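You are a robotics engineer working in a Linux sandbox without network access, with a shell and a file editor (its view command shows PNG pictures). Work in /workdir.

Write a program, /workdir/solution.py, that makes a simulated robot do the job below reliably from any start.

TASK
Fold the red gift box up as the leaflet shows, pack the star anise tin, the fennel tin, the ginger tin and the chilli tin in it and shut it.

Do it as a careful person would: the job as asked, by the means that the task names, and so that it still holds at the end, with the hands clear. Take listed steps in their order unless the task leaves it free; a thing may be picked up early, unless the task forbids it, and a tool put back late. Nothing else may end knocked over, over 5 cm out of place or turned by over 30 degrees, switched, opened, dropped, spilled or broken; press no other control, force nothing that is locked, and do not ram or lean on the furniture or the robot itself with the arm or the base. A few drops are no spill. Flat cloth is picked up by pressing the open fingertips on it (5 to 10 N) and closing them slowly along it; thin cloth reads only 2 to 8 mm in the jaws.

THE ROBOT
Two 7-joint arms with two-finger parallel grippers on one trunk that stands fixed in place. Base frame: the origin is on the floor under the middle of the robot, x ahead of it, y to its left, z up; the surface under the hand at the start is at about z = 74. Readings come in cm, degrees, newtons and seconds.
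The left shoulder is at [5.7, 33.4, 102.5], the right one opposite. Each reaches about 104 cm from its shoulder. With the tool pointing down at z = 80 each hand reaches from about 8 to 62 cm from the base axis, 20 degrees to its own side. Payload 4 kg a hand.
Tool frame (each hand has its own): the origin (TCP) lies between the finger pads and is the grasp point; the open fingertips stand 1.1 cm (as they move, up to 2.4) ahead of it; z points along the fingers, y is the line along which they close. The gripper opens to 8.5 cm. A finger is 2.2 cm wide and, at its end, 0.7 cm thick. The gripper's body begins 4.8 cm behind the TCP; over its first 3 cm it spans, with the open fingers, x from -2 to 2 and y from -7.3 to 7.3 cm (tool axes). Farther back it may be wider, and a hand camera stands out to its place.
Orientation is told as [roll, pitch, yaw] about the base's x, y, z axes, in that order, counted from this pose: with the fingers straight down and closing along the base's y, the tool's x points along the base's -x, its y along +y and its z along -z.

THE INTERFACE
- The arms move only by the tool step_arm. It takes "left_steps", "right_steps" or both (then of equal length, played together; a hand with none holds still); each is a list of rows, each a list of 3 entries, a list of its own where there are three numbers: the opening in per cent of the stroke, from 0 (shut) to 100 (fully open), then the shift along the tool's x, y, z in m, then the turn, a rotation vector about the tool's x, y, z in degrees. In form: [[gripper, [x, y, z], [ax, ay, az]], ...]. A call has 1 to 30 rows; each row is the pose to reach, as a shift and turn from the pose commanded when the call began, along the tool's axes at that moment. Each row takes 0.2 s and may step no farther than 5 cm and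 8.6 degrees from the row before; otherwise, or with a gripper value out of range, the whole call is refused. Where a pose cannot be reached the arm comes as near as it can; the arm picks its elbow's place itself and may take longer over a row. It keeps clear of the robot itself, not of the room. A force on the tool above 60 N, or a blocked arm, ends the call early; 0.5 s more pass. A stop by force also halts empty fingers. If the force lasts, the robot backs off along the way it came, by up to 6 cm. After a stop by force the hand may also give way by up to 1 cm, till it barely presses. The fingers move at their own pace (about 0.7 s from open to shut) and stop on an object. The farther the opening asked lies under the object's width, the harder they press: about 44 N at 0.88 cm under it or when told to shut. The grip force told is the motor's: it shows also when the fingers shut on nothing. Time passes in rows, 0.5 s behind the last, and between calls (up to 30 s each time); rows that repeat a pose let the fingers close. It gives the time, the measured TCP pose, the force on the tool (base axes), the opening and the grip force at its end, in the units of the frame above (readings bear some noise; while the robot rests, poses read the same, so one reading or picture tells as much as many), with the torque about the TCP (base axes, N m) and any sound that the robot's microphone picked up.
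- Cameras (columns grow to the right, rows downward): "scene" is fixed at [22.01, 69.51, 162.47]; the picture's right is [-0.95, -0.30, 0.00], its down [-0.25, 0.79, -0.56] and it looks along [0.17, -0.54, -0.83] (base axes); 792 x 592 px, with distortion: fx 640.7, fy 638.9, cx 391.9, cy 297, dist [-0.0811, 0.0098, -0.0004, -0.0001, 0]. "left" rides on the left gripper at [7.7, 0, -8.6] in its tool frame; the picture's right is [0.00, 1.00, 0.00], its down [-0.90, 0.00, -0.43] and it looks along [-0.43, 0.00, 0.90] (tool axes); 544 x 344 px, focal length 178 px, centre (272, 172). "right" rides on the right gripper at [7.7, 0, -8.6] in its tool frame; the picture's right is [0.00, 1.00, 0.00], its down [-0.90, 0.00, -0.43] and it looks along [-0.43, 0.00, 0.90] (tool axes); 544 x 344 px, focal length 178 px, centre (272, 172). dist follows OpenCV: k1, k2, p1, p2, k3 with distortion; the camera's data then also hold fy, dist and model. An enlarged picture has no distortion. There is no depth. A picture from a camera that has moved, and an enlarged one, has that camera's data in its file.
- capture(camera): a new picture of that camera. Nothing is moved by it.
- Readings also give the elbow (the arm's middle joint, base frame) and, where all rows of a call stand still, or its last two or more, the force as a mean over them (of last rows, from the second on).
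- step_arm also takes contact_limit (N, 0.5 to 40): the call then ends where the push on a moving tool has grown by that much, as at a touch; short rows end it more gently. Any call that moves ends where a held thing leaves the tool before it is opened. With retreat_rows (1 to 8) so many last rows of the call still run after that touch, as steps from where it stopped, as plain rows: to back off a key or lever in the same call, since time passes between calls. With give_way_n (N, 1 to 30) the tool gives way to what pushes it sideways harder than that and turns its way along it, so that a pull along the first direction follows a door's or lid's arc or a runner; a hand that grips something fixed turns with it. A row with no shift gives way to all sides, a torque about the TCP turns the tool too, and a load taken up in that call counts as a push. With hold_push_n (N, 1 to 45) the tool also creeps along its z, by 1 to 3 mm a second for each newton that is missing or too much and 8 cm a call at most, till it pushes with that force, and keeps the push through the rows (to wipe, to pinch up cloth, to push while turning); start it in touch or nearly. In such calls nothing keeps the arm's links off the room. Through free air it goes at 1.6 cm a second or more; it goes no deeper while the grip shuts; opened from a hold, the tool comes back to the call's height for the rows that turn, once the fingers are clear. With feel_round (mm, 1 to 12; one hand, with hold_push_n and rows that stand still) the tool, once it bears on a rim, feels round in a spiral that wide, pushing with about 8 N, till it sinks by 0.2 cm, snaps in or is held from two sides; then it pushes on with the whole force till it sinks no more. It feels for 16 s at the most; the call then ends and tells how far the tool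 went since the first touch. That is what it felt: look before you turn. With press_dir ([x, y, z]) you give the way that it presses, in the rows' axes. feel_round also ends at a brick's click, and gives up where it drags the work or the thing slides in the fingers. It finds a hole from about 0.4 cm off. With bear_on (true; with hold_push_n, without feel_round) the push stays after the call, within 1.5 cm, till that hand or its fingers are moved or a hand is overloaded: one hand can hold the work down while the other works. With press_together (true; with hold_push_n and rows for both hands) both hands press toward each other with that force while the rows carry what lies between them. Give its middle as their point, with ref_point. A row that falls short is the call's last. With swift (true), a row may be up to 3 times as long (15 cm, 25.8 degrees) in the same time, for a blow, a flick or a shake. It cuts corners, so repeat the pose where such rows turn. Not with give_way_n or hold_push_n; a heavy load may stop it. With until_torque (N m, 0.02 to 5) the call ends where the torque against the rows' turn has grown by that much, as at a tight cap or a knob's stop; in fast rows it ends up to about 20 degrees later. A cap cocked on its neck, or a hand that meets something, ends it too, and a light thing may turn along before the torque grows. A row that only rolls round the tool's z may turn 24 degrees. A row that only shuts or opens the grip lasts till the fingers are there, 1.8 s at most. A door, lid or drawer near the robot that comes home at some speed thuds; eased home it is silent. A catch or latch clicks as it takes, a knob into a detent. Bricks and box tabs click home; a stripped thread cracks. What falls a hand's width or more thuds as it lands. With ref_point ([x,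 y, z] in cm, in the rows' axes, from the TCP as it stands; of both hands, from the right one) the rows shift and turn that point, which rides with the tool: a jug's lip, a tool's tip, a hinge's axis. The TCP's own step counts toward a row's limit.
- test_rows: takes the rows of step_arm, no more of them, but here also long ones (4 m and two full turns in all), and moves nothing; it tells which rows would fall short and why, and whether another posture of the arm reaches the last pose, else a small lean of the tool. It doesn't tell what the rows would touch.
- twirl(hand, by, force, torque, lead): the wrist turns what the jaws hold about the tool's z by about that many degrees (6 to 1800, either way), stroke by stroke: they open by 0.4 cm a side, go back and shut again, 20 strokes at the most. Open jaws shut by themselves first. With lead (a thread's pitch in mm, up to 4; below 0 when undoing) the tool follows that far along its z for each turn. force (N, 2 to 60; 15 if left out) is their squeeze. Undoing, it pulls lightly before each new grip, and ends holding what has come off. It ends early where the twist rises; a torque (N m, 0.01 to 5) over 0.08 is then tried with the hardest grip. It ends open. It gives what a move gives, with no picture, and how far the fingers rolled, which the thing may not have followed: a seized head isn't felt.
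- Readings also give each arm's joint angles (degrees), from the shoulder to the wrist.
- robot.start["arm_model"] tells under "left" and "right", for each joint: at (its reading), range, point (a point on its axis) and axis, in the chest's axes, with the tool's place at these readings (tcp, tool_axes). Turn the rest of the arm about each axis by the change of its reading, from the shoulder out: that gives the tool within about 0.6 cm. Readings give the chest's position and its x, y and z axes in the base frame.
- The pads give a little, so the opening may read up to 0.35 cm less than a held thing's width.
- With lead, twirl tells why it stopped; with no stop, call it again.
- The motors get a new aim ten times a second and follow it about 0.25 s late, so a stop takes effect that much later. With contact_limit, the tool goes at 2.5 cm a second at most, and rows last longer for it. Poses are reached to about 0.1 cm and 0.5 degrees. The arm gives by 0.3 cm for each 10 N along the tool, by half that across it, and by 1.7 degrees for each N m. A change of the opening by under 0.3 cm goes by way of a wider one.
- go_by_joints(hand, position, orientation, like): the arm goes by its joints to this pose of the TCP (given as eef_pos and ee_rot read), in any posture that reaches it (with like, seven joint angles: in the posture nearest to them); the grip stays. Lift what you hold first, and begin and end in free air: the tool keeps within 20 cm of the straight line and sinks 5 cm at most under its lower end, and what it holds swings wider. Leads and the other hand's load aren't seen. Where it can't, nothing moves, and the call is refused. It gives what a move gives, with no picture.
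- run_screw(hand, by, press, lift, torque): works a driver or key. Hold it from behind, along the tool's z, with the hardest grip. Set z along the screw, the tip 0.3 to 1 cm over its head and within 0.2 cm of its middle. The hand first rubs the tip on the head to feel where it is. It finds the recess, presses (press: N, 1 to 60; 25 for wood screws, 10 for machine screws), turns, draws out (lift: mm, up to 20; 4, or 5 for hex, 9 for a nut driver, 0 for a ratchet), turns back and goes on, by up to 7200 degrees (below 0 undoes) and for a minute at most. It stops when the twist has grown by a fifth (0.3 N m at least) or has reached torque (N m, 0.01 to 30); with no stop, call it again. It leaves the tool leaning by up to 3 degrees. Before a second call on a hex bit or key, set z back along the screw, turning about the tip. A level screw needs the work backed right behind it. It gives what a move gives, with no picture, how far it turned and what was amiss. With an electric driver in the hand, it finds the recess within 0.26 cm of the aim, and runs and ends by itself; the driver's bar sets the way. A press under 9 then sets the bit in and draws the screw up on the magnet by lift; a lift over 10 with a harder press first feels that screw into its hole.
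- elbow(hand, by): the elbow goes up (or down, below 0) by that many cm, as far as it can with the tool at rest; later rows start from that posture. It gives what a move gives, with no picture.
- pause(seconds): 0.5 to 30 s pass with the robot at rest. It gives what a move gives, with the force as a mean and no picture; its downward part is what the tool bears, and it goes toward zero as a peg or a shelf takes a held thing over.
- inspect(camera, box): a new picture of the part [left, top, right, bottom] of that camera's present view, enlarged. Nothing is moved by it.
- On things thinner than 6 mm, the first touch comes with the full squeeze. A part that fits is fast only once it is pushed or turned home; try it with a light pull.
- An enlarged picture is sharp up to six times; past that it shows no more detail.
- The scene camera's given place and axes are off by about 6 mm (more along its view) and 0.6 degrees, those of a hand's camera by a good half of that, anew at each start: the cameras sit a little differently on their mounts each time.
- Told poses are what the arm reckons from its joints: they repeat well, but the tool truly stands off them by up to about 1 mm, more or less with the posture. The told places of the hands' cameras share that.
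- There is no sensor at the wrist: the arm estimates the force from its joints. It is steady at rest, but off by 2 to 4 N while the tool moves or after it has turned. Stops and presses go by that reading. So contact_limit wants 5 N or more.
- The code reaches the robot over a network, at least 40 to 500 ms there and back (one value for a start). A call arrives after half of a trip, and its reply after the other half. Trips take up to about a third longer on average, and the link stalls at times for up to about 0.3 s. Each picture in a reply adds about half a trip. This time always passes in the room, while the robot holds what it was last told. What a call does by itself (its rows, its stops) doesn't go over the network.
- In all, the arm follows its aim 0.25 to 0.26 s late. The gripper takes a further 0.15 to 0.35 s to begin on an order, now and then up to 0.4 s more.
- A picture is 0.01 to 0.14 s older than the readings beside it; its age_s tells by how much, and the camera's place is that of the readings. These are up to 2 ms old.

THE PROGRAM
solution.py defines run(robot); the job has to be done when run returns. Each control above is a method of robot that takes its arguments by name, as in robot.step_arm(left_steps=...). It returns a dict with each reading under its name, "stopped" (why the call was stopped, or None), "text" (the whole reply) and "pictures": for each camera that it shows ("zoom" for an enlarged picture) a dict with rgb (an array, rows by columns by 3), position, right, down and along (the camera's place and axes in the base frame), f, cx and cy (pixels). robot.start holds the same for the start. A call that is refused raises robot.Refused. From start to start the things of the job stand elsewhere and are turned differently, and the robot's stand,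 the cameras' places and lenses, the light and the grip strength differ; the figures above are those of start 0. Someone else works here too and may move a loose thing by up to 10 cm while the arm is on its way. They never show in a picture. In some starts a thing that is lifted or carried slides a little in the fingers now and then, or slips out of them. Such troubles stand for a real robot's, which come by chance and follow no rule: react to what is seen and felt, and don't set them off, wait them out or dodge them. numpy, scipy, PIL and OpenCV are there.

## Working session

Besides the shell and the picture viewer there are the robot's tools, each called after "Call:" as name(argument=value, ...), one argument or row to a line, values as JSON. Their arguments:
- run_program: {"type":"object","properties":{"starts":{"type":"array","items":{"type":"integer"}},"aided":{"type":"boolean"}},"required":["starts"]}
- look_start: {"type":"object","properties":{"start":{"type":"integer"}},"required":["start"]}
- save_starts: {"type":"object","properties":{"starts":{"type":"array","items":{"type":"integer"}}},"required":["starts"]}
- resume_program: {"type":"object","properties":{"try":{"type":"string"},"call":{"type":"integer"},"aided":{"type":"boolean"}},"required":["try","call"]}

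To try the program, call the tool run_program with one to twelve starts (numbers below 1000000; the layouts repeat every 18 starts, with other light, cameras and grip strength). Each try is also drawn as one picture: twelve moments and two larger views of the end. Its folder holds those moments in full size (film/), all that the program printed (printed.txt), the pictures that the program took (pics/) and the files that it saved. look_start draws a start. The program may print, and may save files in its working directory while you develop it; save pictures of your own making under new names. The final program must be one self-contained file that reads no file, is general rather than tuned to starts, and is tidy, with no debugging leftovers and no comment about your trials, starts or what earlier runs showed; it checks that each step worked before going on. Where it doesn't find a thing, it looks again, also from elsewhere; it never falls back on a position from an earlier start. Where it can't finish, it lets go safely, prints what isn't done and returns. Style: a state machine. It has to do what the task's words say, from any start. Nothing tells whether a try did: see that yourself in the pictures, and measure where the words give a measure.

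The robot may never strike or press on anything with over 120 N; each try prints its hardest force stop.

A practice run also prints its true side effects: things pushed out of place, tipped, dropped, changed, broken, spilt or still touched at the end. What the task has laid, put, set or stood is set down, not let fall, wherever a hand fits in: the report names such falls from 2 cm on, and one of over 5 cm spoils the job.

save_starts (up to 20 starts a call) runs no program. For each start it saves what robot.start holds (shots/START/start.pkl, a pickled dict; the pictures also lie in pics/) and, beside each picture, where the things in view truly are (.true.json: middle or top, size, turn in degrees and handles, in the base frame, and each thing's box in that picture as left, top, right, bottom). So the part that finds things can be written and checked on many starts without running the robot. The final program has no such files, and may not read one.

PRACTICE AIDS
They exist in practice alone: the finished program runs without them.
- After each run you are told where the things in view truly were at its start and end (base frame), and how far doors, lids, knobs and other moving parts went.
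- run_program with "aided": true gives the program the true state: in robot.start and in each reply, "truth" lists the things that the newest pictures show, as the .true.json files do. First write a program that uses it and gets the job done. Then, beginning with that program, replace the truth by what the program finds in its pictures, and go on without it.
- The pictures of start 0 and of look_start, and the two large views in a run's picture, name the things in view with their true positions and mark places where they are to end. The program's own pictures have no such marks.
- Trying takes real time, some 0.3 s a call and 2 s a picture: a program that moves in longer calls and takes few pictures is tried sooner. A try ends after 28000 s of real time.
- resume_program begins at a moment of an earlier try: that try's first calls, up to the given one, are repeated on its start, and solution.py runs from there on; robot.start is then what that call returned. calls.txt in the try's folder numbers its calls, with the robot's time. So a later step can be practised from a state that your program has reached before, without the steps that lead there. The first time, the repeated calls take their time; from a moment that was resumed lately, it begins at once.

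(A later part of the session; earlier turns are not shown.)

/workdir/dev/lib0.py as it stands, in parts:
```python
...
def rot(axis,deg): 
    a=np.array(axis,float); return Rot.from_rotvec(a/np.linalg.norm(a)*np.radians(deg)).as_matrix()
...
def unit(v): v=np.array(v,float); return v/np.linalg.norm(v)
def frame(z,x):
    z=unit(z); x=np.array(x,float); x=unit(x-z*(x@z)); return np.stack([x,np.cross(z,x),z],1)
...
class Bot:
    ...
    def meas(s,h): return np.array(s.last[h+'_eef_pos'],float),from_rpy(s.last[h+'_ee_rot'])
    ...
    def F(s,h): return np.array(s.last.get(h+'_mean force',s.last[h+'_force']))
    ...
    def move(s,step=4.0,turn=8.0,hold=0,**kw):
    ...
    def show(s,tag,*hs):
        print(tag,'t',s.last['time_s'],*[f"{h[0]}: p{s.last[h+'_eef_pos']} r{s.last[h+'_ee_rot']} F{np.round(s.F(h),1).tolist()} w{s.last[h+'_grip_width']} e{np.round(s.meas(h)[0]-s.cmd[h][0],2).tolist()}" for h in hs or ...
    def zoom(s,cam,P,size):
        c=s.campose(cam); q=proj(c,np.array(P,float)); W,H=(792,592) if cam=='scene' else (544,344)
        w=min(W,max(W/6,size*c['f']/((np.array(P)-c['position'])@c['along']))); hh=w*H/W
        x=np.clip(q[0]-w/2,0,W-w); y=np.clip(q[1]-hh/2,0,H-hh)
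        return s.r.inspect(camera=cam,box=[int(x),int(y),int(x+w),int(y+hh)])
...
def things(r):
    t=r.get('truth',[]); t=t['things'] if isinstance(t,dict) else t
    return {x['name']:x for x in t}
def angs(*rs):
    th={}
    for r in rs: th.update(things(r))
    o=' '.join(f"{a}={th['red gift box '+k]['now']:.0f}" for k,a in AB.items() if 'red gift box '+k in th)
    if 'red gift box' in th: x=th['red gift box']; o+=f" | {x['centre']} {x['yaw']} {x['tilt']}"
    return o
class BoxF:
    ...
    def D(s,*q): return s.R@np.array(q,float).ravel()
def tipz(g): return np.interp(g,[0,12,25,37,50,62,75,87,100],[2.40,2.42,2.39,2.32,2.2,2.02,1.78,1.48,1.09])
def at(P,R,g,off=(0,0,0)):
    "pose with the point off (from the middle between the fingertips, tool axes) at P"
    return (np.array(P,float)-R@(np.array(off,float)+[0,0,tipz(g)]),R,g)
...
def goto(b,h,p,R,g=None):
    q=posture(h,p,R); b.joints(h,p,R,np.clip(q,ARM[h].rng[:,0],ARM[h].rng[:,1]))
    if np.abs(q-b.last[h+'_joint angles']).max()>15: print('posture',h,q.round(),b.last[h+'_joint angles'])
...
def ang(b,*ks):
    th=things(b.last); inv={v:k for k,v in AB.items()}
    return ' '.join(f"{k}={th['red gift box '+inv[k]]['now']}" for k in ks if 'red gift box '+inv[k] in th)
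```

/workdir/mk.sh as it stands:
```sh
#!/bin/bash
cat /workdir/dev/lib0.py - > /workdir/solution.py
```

Call:
resume_program(
  try="010_start15",
  call=21,
  aided=true,
)

```text
start 15: the program ran to its end; ended at 128 s after 22 calls; force stops 0; side effects: gift box back is still touched; gift box right back ear is still touched; picture: runs/011_start15/film.png
truly, at the start (base frame, cm): red gift box middle [44.1, 18.1, 74.1], turned -76.0 degrees; star anise tin middle [44.7, -22.9, 76.0], turned -9.0 degrees; red gift box inside top [44.5, 18.2, 74.3], turned -76.0 degrees; fennel tin middle [37.4, -25.7, 76.0], turned 16.0 degrees; ginger tin middle [47.5, -30.2, 76.0], turned 41.0 degrees; chilli tin middle [40.2, -33.0, 76.0], turned 66.0 degrees; red gift box right outer wall middle [47.4, 5.1, 74.1], turned to 0.0 degrees (shut 90.0, open 0.0); red gift box right wall top middle [48.3, 1.8, 74.1], turned to 0.0 degrees (shut 90.0, open 0.0); red gift box right front ear middle [38.5, 3.5, 74.1], turned to -0.0 degrees (shut 90.0, open 0.0); red gift box right inner wall middle [49.1, -1.4, 74.1], turned to 0.0 degrees (shut 90.0, open 0.0); red gift box right back ear middle [56.0, 8.0, 74.1], turned to 0.0 degrees (shut 90.0, open 0.0); spice tray middle [42.4, -28.0, 74.6], turned 21.0 degrees; red gift box front wall middle [35.2, 15.8, 74.1], turned to 0.0 degrees (shut 90.0, open 0.0); red gift box back wall middle [53.0, 20.4, 74.1], turned to -0.0 degrees (shut 90.0, open 0.0); red gift box right lid wing middle [64.7, 11.5, 74.1], turned to 0.0 degrees (shut 90.0, open 0.0); red t-shirt middle [73.8, -38.2, 78.8], its own corners (two of the hem, then the upper outer ends) [[83.2, -37.4, 74.7], [72.8, -40.1, 74.6], [81.9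, -25.3, 75.6], [80.7, -44.2, 74.5]], the middle of its top edge [62.8, -35.0, 74.9], 12% lying open
truly, at the end (base frame, cm): red gift box middle [44.2, 18.0, 74.2], turned -75.0 degrees; star anise tin middle [44.7, -22.9, 76.0], turned -9.0 degrees; red gift box inside top [44.6, 18.1, 74.3], turned -75.0 degrees; fennel tin middle [37.4, -25.7, 76.0], turned 16.0 degrees; ginger tin middle [47.5, -30.2, 76.0], turned 41.0 degrees; chilli tin middle [40.2, -33.0, 76.0], turned 66.0 degrees; red gift box right back ear middle [55.8, 9.7, 76.7], turned to 68.3 degrees (shut 90.0, open 0.0); red gift box back wall middle [53.2, 20.4, 74.1], turned to 0.1 degrees (shut 90.0, open 0.0); red gift box right outer wall middle [47.6, 5.1, 74.2], turned to 0.1 degrees (shut 90.0, open 0.0); red gift box lid middle [61.9, 22.7, 74.2], turned to 0.1 degrees (shut 90.0, open 0.0); red gift box right wall top middle [48.5, 1.8, 74.2], turned to -0.0 degrees (shut 90.0, open 0.0); red gift box right lid wing middle [64.9, 11.6, 74.2], turned to 0.5 degrees (shut 90.0, open 0.0); red gift box right inner wall middle [49.4, -1.4, 74.2], turned to -0.0 degrees (shut 90.0, open 0.0); red gift box left back ear middle [49.8, 32.7, 74.2], turned to 0.2 degrees (shut 90.0, open 0.0); red gift box left lid wing middle [59.1, 33.8, 74.2], turned to 0.2 degrees (shut 90.0, open 0.0); red gift box left outer wall middle [40.8, 31.0, 74.2], turned to 0.0 degrees (shut 90.0, open 0.0)
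truly, parts that move: red gift box right outer wall turns from 90 (shut) to 0 (open) degrees: 0 at the start, 0 to 0.1 on the way, 0.1 at the end; red gift box right wall top turns from 90 (shut) to 0 (open) degrees: 0 at the start, 0 to 0 on the way, -0 at the end; red gift box right front ear turns from 90 (shut) to 0 (open) degrees: -0 at the start, -0 to -0 on the way, -0 at the end; red gift box right inner wall turns from 90 (shut) to 0 (open) degrees: 0 at the start, 0 to 0 on the way, -0 at the end; red gift box right back ear turns from 90 (shut) to 0 (open) degrees: 0 at the start, 0 to 172 on the way, 68.3 at the end; red gift box front wall turns from 90 (shut) to 0 (open) degrees: 0 at the start, 0 to 0 on the way, -0 at the end; red gift box back wall turns from 90 (shut) to 0 (open) degrees: -0 at the start, -0 to 0.1 on the way, 0.1 at the end; red gift box right lid wing turns from 90 (shut) to 0 (open) degrees: 0 at the start, 0 to 0.6 on the way, 0.5 at the end
(6.5, 2.5) [0.1  3.59 1.24] [6.54 8.83 2.53] rbe=154.1 B=0.0
(6.0, 1.5) [-2.58  3.41  2.23] [6.01 8.85 1.47] rbe=166.8 B=0.0
(6.0, 1.0) [-3.42  4.    2.68] [6.   8.89 1.01] rbe=172.0 B=0.0
(6.0, 0.7) [-3.37  2.7   5.48] [6.01 8.89 0.99] rbe=172.0 B=0.0
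(6.0, 0.5) [-4.52  1.55  8.09] [6.01 8.9  0.98] rbe=172.0 B=0.0
(6.0, 0.35) [-5.35  0.78 10.9 ] [6.01 8.9  0.96] rbe=172.0 B=0.0
(6, 8) [-1.78  3.6   0.28] [5.96 8.84 7.97] rbe=102.3 B=0.0
(14, 2.5) [-2.41  3.97  2.4 ] [13.96  8.82  2.46] rbe=22.9 B=0.1
(14, 8) [-1.69  4.21  0.58] [14.01  8.8   8.  ] rbe=52.9 B=0.1
(14, 0.35) [-1.3   3.79  1.63] [14.01  8.79  0.33] rbe=0.4 B=0.1
(14, 8) [-1.98  2.46  0.64] [13.97  8.87  7.98] rbe=30.4 B=0.1
(14, 1.5) [-0.99  2.37  0.2 ] [13.97  8.83  1.51] rbe=49.6 B=0.1
(13, 1.5) [-2.36  2.34  0.49] [12.99  8.85  1.49] rbe=59.0 B=0.1
(12, 1.5) [-2.1   0.87  0.29] [12.02  8.82  1.49] rbe=68.3 B=0.1
(11.5, 1.5) [0.61 1.98 0.41] [11.54  8.81  1.48] rbe=78.2 B=0.1
(11, 1.5) [-0.06  2.04  0.41] [11.05  8.84  1.46] rbe=94.5 B=0.1
(10.5, 1.5) [-0.01  0.23  1.14] [10.54  8.82  1.54] rbe=110.0 B=0.1
(10, 1.5) [-1.27  0.57  0.97] [10.01  8.85  1.5 ] rbe=124.4 B=0.1
(10.5, 1.5) [0.41 1.08 1.12] [10.5   8.86  1.52] rbe=112.1 B=0.1
(11, 1.5) [-2.43  3.55  0.27] [11.03  8.82  1.5 ] rbe=95.3 B=0.1
(12, 1.5) [-0.65  4.12  0.98] [12.02  8.83  1.47] rbe=68.3 B=0.1
```

```bash
cd /workdir
cat >> dev/lib0.py <<'E'
UP=np.array([0,0,1.])
def lean(d,a,cam=None):
    "box-frame tool orientation leaning by a toward horizontal d; camera toward cam (default d)"
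    d=unit([d[0],d[1],0]); cam=d if cam is None else [cam[0],cam[1],0]
    return rot(np.cross(UP,d),a)@frame(-UP,cam)
class Job:
    def __init__(s,robot,c,yaw): s.b=Bot(robot); s.X=BoxF(c,yaw); s.r=robot
    def T(s,P,R,g=0,off=(0,0,0)): return at(s.X.P(P),s.X.R@R,g,off)
    def tip(s,h,off=(0,0,0)): p,R=s.b.meas(h); return s.X.R.T@(p+R@(np.array(off)+[0,0,tipz(s.b.grip[h])])-s.X.c)
    def hold(s,h,P,R,g=0,F=30):
        s.b.move(**{h:s.T((P[0],P[1],1.5),R,g)},step=2)
        s.b.move(**{h:(None,)},hold=5,hold_push_n=F,bear_on=True,press_dir=(R.T@-UP).tolist())
    def see(s,P=(0,0,3),size=50,cams=('scene',)): return angs(*[s.b.zoom(c,s.X.P(P),size) for c in cams])
E
cat > sheet.py <<'E'
import sys,glob
from PIL import Image
import numpy as np
d=sorted(glob.glob('/workdir/runs/'+(sys.argv[1] if len(sys.argv)>1 else '')+'*'))[-1]
fs=[f for f in sorted(glob.glob(d+'/pics/*.png')) if '/000_' not in f]
if len(sys.argv)>2: fs=eval('fs['+sys.argv[2]+']') if ':' in sys.argv[2] else [fs[i] for i in eval('['+sys.argv[2]+']')]
nc=int(sys.argv[3]) if len(sys.argv)>3 else 3; w=int(sys.argv[4]) if len(sys.argv)>4 else 440
from PIL import ImageDraw
ims=[Image.open(f).convert('RGB') for f in fs]; h=max(w*i.height//i.width for i in ims)
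W=Image.new('RGB',(w*min(nc,len(fs)),h*((len(fs)+nc-1)//nc)))
for i,(f,a) in enumerate(zip(fs,ims)):
    a=a.resize((w,w*a.height//a.width),Image.LANCZOS).point(lambda v:255*(v/255)**.7); ImageDraw.Draw(a).text((2,2),f.split('/')[-1],fill=(255,255,0)); W.paste(a,(i%nc*w,i//nc*h))
W.save('/tmp/a.png'); print(d,len(fs))
E
./mk.sh <<'E'
def run(robot):
    j=Job(robot,(43.72,15.58),17.72); b=j.b; T=j.T; IN=(-1.1,0,0)
    b.move(left=(None,None,0))
    goto(b,'left',*T((0,31,10),lean((0,1),0)))
    RD=lean((0,-1),20); goto(b,'right',*T((0,3,10),RD))
    j.hold('right',(0,3),RD,100,10); b.show('hold','right')
    p,R=b.cmd['right']; X0=j.X
    W=[]
    for f in np.linspace(0,1,15)[1:]:
        X=BoxF(X0.c[:2]*(1-f)+np.array([42,9])*f,17.72*(1-f)); Q=X.R@X0.R.T; W.append((X.c+Q@(p-X0.c),Q@R))
    b.move(right=W,hold=2); b.show('drag','right'); print(j.see())
    x=things(b.zoom('right',X.c,60))['red gift box']; j.X=BoxF(x['centre'],x['yaw'])
    b.move(right=T((0,3,3),RD,100)); j.hold('right',(0,-1),RD,100,35)
    RR=lambda a:lean((0,1),a)
    b.move(left=[T((0,31,8),RR(0),0,IN),T((0,30.6,.6),RR(0),0,IN)],step=2)
    b.move(left=[T((0,29.6+d,-.08),RR(0),0,IN) for d in(.6,-.4)],step=.3,hold=2); print(b.F('left'),j.tip('left',IN)); j.see()
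    def arc(t,L=5,v0=24.2): t=np.radians(t); return (0,v0+L*np.cos(t),-0.08+L*np.sin(t))
    for t0,t1 in((0,12),(12,30),(30,45)):
        b.move(left=[T(arc(t),RR(t*.8),0,IN) for t in np.linspace(t0,t1,6)],hold=2); print(t1,b.F('left'),j.tip('left',IN),j.see((0,20,2),40,('right',)))
    for P in ((0,26,6),(0,23,9),(0,19,12),(0,12,15),(0,5,15),(0,30,15)):
        b.move(left=T(P,RR(45),0,IN),step=1,hold=2); print(P,b.F('left'),j.see((0,15,5),50))
    print(j.see(cams=('right','left')))
E
```

```text
(no output)
```

Call:
run_program(
  starts=[10],
  aided=true,
)

```text
start 10: the program ran to its end; ended at 72 s after 34 calls; force stops 0; side effects: gift box is still touched; picture: runs/012_start10/film.png
truly, at the start (base frame, cm): red gift box middle [43.7, 15.6, 74.1], turned 18.0 degrees; star anise tin middle [27.6, -19.5, 76.0], turned 70.0 degrees; red gift box inside top [43.6, 16.0, 74.3], turned 18.0 degrees; fennel tin middle [28.9, -27.2, 76.0], turned 95.0 degrees; ginger tin middle [35.3, -18.2, 76.0], turned 120.0 degrees; chilli tin middle [36.6, -25.9, 76.0], turned 145.0 degrees; red t-shirt middle [63.8, -33.3, 78.8], its own corners (two of the hem, then the upper outer ends) [[73.2, -32.4, 74.7], [62.8, -35.2, 74.6], [71.9, -20.3, 75.6], [70.7, -39.2, 74.5]], the middle of its top edge [52.8, -30.0, 74.9], 12% lying open; spice tray middle [32.1, -22.7, 74.6], turned 100.0 degrees; red gift box front wall middle [46.5, 6.8, 74.1], turned to 0.0 degrees (shut 90.0, open 0.0); red gift box left front ear middle [34.4, 3.1, 74.1], turned to -0.0 degrees (shut 90.0, open 0.0); red gift box right front ear middle [58.6, 10.8, 74.1], turned to -0.0 degrees (shut 90.0, open 0.0); red gift box left outer wall middle [31.0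, 11.5, 74.1], turned to 0.0 degrees (shut 90.0, open 0.0); red gift box right outer wall middle [56.5, 19.7, 74.1], turned to 0.0 degrees (shut 90.0, open 0.0); red gift box back wall middle [40.9, 24.4, 74.1], turned to -0.0 degrees (shut 90.0, open 0.0); red gift box left wall top middle [27.7, 10.5, 74.1], turned to 0.0 degrees (shut 90.0, open 0.0); washing tub middle [74.0, -31.0, 78.2], turned -90.0 degrees
truly, at the end (base frame, cm): red gift box middle [43.6, 10.8, 74.1], turned 11.0 degrees; star anise tin middle [27.6, -19.5, 76.0], turned 70.0 degrees; red gift box inside top [43.5, 11.1, 74.3], turned 11.0 degrees; fennel tin middle [28.9, -27.2, 76.0], turned 95.0 degrees; ginger tin middle [35.3, -18.2, 76.0], turned 120.0 degrees; chilli tin middle [36.6, -25.9, 76.0], turned 145.0 degrees; red gift box front wall middle [45.4, 1.8, 74.2], turned to 0.9 degrees (shut 90.0, open 0.0); red gift box back wall middle [41.8, 19.8, 74.2], turned to 0.1 degrees (shut 90.0, open 0.0); red gift box right outer wall middle [56.7, 13.4, 74.2], turned to 0.4 degrees (shut 90.0, open 0.0); red gift box left outer wall middle [30.4, 8.1, 74.2], turned to 0.8 degrees (shut 90.0, open 0.0); red gift box right front ear middle [57.8, 4.3, 74.2], turned to 0.3 degrees (shut 90.0, open 0.0); red gift box left front ear middle [32.9, -0.6, 74.2], turned to 0.0 degrees (shut 90.0, open 0.0); red gift box right back ear middle [54.3, 22.1, 74.2], turned to 0.5 degrees (shut 90.0, open 0.0); red gift box tuck flap middle [38.3, 37.1, 74.7], turned to 11.9 degrees (shut 90.0, open 0.0); red gift box left back ear middle [29.3, 17.2, 74.2], turned to 0.2 degrees (shut 90.0, open 0.0); red gift box right wall top middle [60.0, 14.0, 74.2], turned to -0.0 degrees (shut 90.0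, open 0.0)
truly, parts that move: red gift box front wall turns from 90 (shut) to 0 (open) degrees: 0 at the start, 0 to 0.9 on the way, 0.9 at the end; red gift box left front ear turns from 90 (shut) to 0 (open) degrees: -0 at the start, -0 to -0 on the way, 0 at the end; red gift box right front ear turns from 90 (shut) to 0 (open) degrees: -0 at the start, -0 to 0.3 on the way, 0.3 at the end; red gift box left outer wall turns from 90 (shut) to 0 (open) degrees: 0 at the start, 0 to 0.9 on the way, 0.8 at the end; red gift box right outer wall turns from 90 (shut) to 0 (open) degrees: 0 at the start, 0 to 0.4 on the way, 0.4 at the end; red gift box back wall turns from 90 (shut) to 0 (open) degrees: -0 at the start, -0 to 1.8 on the way, 0.1 at the end; red gift box left wall top turns from 90 (shut) to 0 (open) degrees: 0 at the start, 0 to 0 on the way, -0 at the end; red gift box tuck flap turns from 90 (shut) to 0 (open) degrees: -0 at the start, -0 to 11.9 on the way, 11.9 at the end
hold t 30.8 r: p[42.95, 18.04, 75.63] r[0.1, -19.9, 107.6] F[0.2, -2.4, 4.2] w8.56 e[0.0, 0.0, 0.0]
drag t 34.7 r: p[42.09, 11.89, 75.62] r[0.0, -20.4, 90.2] F[3.0, 3.2, 8.1] w8.56 e[0.07, 0.31, -0.01]
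F=0 B=0 L=-0 T=0 lfe=0 lbe=0 rbe=0 lo=0 lt=0 ro=0 | [43.3, 11.0, 74.1] 12.0 0
[-0.34 13.39 -0.98] [-0.12 29.7  -0.04]
12 [-1.92 12.42 -4.47] [-0.08 29.67  0.94] F=0 B=1 L=2 T=-0 lfe=0 rfe=0 lbe=0 rbe=0 lo=0 ro=0 | [43.3, 11.0, 74.1] 12.0 0
30 [-3.3  17.88 -3.85] [ 0.12 29.43  2.47] F=0 B=2 L=6 T=1 lfe=0 rfe=0 lbe=0 rbe=0 lo=0 ro=0 | [43.4, 11.0, 74.1] 12.0 0
45 [-2.36 23.24 -1.85] [ 0.31 29.08  3.54] F=0 B=-0 L=9 T=10 lfe=0 rfe=0 lbe=0 rbe=0 lo=0 ro=0 | [43.5, 10.9, 74.1] 11.0 0
(0, 26, 6) [ 1.2   2.7  -5.12] F=1 B=0 L=-0 T=12 lfe=0 rfe=0 lbe=0 rbe=0 lo=1 ro=0 | [43.6, 10.7, 74.1] 11.0 0
(0, 23, 9) [ 0.74  3.18 -5.56] F=1 B=0 L=-0 T=12 lfe=0 rfe=0 rbe=0 lo=1 ro=0 lw=0 | [43.6, 10.7, 74.1] 11.0 0
(0, 19, 12) [ 1.13  3.32 -4.97] F=1 B=0 L=-0 T=12 lfe=0 rfe=0 lbe=0 rbe=0 lo=1 ro=0 | [43.6, 10.7, 74.1] 11.0 0
(0, 12, 15) [-0.46  3.85 -7.04] F=1 B=0 L=-0 lfe=0 rfe=0 lbe=0 rbe=0 lo=1 ro=0 rt=-0 | [43.6, 10.7, 74.1] 11.0 0
(0, 5, 15) [ 1.98  2.78 -5.13] F=1 B=0 lfe=0 rfe=0 lbe=0 rbe=0 lo=1 lt=-0 ro=0 rt=-0 | [43.6, 10.7, 74.1] 11.0 0
(0, 30, 15) [ 1.59  0.98 -5.63] F=1 B=0 T=12 lfe=0 rfe=0 lbe=0 rbe=0 lo=1 ro=0 rt=-0 | [43.6, 10.8, 74.1] 11.0 0
F=1 B=0 T=12 lfe=0 rfe=0 lbe=0 rbe=0 lo=1 ro=0 rt=-0 | [43.6, 10.8, 74.1] 11.0 0
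```

```bash
cd /workdir
cat > dev/st.py <<'E'
def arcp(t,L,h,d,s=0,w0=.15):
    "point at angle t, radius L about hinge lying h along d; s along the hinge (absolute u or v)"
    t=np.radians(t); d=np.array([d[0],d[1],0.]); e=np.abs(np.cross(UP,d))
    return d*(h+L*np.cos(t))+e*s+UP*(w0+L*np.sin(t))
def corner(R,d):
    "tool offset of the pad's tip corner that is foremost along -d"
    t=R.T@-np.array([d[0],d[1],0.]); return np.array([1.1*np.sign(round(t[0],2)),.7*np.sign(round(t[1],2)),0])
def carry(j,h,d,hg,L,s,R,N,top,keys):
    b=j.b; T=j.T; off=corner(R,d); D=np.array([d[0],d[1],0.]); E=arcp(0,L,hg,d,s,-.08)
    b.move(**{h:[T(E+D*1.0+UP*4,R,0,off),T(E+D*.8+UP*.7,R,0,off)]},step=2)
    b.move(**{h:[T(E+D*.7,R,0,off),T(E-D*.1,R,0,off)]},step=.3)
    j.see(E,40,(h,))
    b.move(**{h:(None,)},hold=2,hold_push_n=N,press_dir=(R.T@-D).tolist()); print('pushed',b.F(h),j.tip(h,off))
    for t0,t1 in((0,12),(12,top/2+5),(top/2+5,top)):
        p0=b.cmd[h][0]; m=np.radians(t0+t1)/2
        b.move(**{h:[(p0+j.X.D(arcp(t,L,hg,d)-arcp(t0,L,hg,d)),) for t in np.linspace(t0,t1,9)[1:]]},hold_push_n=N,press_dir=(R.T@-(D*np.cos(m)+UP*np.sin(m))).tolist()); print(t1,b.last['time_s'],b.F(h),j.tip(h,off),ang(b,*keys))
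    b.move(**{h:T(arcp(top,L+1.5,hg,d,s),R,0,off)},step=.5); print('rest',ang(b,*keys))
def back_wall(j):
    b=j.b; T=j.T
    b.move(left=(None,None,0),right=(None,None,0))
    RV=lean((0,1),0,(.57,-.82)); goto(b,'left',*T((0,29,14),RV))
    RH=lean((1,0),35); goto(b,'right',*T((0,-2,8),RH)); j.hold('right',(0,-2),RH,0,35)
    carry(j,'left',(0,1),6.15,23.45,0,RV,8,55,'BLT')
    b.move(right=[T((0,-2,3),RH),T((20,0,3),RH,100)]); j.hold('right',(20,0),RH,100,30)
    RS=lean((-1,0),58,(1,0))
    b.move(left=[T((-10,19,23),lean((-1,0),10,(1,0))),T((-19,17,18),RS),T((-19,19,3),RS),T((-12,19,2.6),RS)]); print(j.see())
    for t0,t1 in((10,45),(45,90),(90,130),(130,158)):
        b.move(left=[T(arcp(t,np.interp(t,[90,150],[13.3,9]),6.15,(0,1),np.interp(t,[70,130],[-12,-7])),RS) for t in np.linspace(t0,t1,10)],hold=2); print(t1,b.F('left'),j.see())
    b.move(left=T((-7,-2.5,1.6),RS),step=.3,contact_limit=8); print(j.tip('left'),j.see())
    b.move(left=[T(arcp(t,10,6.15,(0,1),np.interp(t,[70,130],[-19,-7])),RS) for t in np.linspace(155,65,12)]); print(j.see())
    b.move(left=T((-24,8,14),RS))
def front_wall(j):
    b=j.b; T=j.T
    b.move(right=T((20,0,8),lean((1,0),35),0))
    RH=lean((-1,0),45,(1,0)); b.move(left=[T((-24,-1,12),RH),T((3,-1,6),RH)]); j.hold('left',(3,-1),RH,0,40)
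    RV=lean((0,-1),0); goto(b,'right',*T((3,-16,8),RV))
    carry(j,'right',(0,-1),6.15,6.1,3,RV,16,50,'FB')
E
sed -i 's#lib0.py -#lib0.py /workdir/dev/st.py -#' mk.sh; ./mk.sh <<'E'
def run(robot):
    j=Job(robot,(33.52,16.27),-81.83)
    back_wall(j)
E
```

```text
(no output)
```

Call:
run_program(
  starts=[2],
  aided=true,
)

```text
start 2: the program ran to its end; ended at 62 s after 31 calls; force stops 0; side effects: gift box right inner is still touched; picture: runs/013_start2/film.png
truly, at the start (base frame, cm): red gift box middle [33.5, 16.3, 74.1], turned -82.0 degrees; star anise tin middle [32.7, -30.1, 76.0], turned -170.0 degrees; red gift box inside top [33.9, 16.3, 74.3], turned -82.0 degrees; fennel tin middle [38.6, -25.1, 76.0], turned -145.0 degrees; ginger tin middle [27.6, -24.2, 76.0], turned -120.0 degrees; chilli tin middle [33.6, -19.2, 76.0], turned -95.0 degrees; red gift box right lid wing middle [53.3, 7.5, 74.1], turned to 0.0 degrees (shut 90.0, open 0.0); red gift box right back ear middle [44.3, 5.0, 74.1], turned to 0.0 degrees (shut 90.0, open 0.0); red gift box lid middle [51.6, 18.9, 74.1], turned to -0.0 degrees (shut 90.0, open 0.0); red gift box tuck flap middle [60.2, 20.1, 74.1], turned to -0.0 degrees (shut 90.0, open 0.0); red gift box back wall middle [42.6, 17.6, 74.1], turned to -0.0 degrees (shut 90.0, open 0.0); leaflet middle [77.8, 21.2, 87.3], turned -85.0 degrees; red t-shirt middle [63.8, -33.2, 78.8], its own corners (two of the hem, then the upper outer ends) [[73.2, -32.4, 74.7], [62.8, -35.1, 74.6], [71.9, -20.3, 75.6], [70.7, -39.2, 74.5]], the middle of its top edge [52.8, -30.0, 74.9], 12% lying open; red gift box right outer wall middle [35.4, 3.0, 74.1], turned to 0.0 degrees (shut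 90.0, open 0.0); red gift box right wall top middle [35.9, -0.3, 74.1], turned to 0.0 degrees (shut 90.0, open 0.0); spice tray middle [33.1, -24.6, 74.6], turned -140.0 degrees
truly, at the end (base frame, cm): red gift box middle [33.5, 16.3, 74.2], turned -82.0 degrees; star anise tin middle [32.7, -30.1, 76.0], turned -170.0 degrees; red gift box inside top [33.9, 16.3, 74.3], turned -82.0 degrees; fennel tin middle [38.6, -25.1, 76.0], turned -145.0 degrees; ginger tin middle [27.6, -24.2, 76.0], turned -120.0 degrees; chilli tin middle [33.6, -19.2, 76.0], turned -95.0 degrees; red gift box right inner wall middle [36.4, -3.6, 74.1], turned to 0.3 degrees (shut 90.0, open 0.0); red gift box right wall top middle [35.9, -0.4, 74.1], turned to -0.1 degrees (shut 90.0, open 0.0); red gift box right outer wall middle [35.4, 3.0, 74.2], turned to -0.2 degrees (shut 90.0, open 0.0); red gift box right back ear middle [44.3, 5.0, 74.2], turned to 0.1 degrees (shut 90.0, open 0.0); red gift box right front ear middle [26.3, 2.4, 74.2], turned to 0.0 degrees (shut 90.0, open 0.0); red gift box left inner wall middle [30.6, 36.2, 74.2], turned to -0.0 degrees (shut 90.0, open 0.0); red gift box left wall top middle [31.1, 32.9, 74.2], turned to -0.0 degrees (shut 90.0, open 0.0); red gift box left back ear middle [40.6, 30.2, 74.2], turned to 0.0 degrees (shut 90.0, open 0.0); red gift box right lid wing middle [53.2, 7.5, 75.2], turned to -0.0 degrees (shut 90.0, open 0.0); spice tray middle [33.1, -24.6, 74.6], turned -140.0 degrees
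truly, parts that move: red gift box right lid wing turns from 90 (shut) to 0 (open) degrees: 0 at the start, 0 to 0 on the way, -0 at the end; red gift box right back ear turns from 90 (shut) to 0 (open) degrees: 0 at the start, 0 to 0.1 on the way, 0.1 at the end; red gift box lid turns from 90 (shut) to 0 (open) degrees: -0 at the start, -0 to 26.2 on the way, 9.6 at the end; red gift box tuck flap turns from 90 (shut) to 0 (open) degrees: -0 at the start, -0 to 6.4 on the way, 0.5 at the end; red gift box back wall turns from 90 (shut) to 0 (open) degrees: -0 at the start, -0 to 12.2 on the way, -0 at the end; red gift box right outer wall turns from 90 (shut) to 0 (open) degrees: 0 at the start, -0.2 to 0 on the way, -0.2 at the end; red gift box right wall top turns from 90 (shut) to 0 (open) degrees: 0 at the start, -0.1 to 0 on the way, -0.1 at the end; red gift box left lid wing turns from 90 (shut) to 0 (open) degrees: 0 at the start, -0.1 to 0 on the way, -0.1 at the end
pushed [ 5.94  1.18 -1.9 ] [ 0.12 29.52  0.1 ]
12 26.1 [ 6.4  1.5 -1.4] [ 0.1 28.9  5. ] B=6.0 L=7.8 T=2.7
32.5 28.4 [ 4.3  2.2 -1.1] [ 0.11 25.23 12.6 ] B=12.2 L=26.2 T=6.4
55 30.6 [-0.7  1.6 -2.1] [ 0.13 17.36 17.82] B=-0.0
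rest B=-0.0
B=-0 L=10 T=0 rfe=0 lbe=0 rbe=0 ro=-0 rt=-0 ri=0 lw=-0 | [33.5, 16.3, 74.2] -82.0 0
45 [0.18 3.47 0.47] B=-0 L=10 rfe=0 lbe=0 rbe=0 lo=0 ro=-0 rt=-0 ri=0 lw=-0 | [33.5, 16.3, 74.2] -82.0 0
90 [0.7  4.34 0.79] rfe=0 lbe=0 rbe=0 lo=0 lt=-0 li=-0 ro=-0 rt=-0 ri=0 lw=-0 | [33.5, 16.3, 74.2] -82.0 0
130 [1.33 3.33 1.86] lfe=0 rfe=0 lbe=0 rbe=0 lo=0 lt=-0 li=-0 ro=-0 rt=-0 ri=0 | [33.5, 16.3, 74.2] -82.0 0
158 [-0.08  3.45  2.05] F=0 lfe=0 rfe=0 rbe=0 lo=0 lt=-0 li=-0 ro=-0 rt=-0 ri=0 | [33.5, 16.3, 74.2] -82.0 0
[-7.07 -2.52  1.58] F=0 lfe=0 rfe=0 rbe=0 lo=0 lt=-0 li=-0 ro=-0 rt=-0 ri=0 | [33.5, 16.3, 74.2] -82.0 0
rfe=0 lbe=0 rbe=0 lo=0 lt=-0 li=-0 ro=-0 rt=-0 ri=0 lw=-0 | [33.5, 16.3, 74.2] -82.0 0
```

```bash
cd /workdir; python3 sheet.py "" : 4 380
```

```text
/workdir/runs/013_start2 8
```

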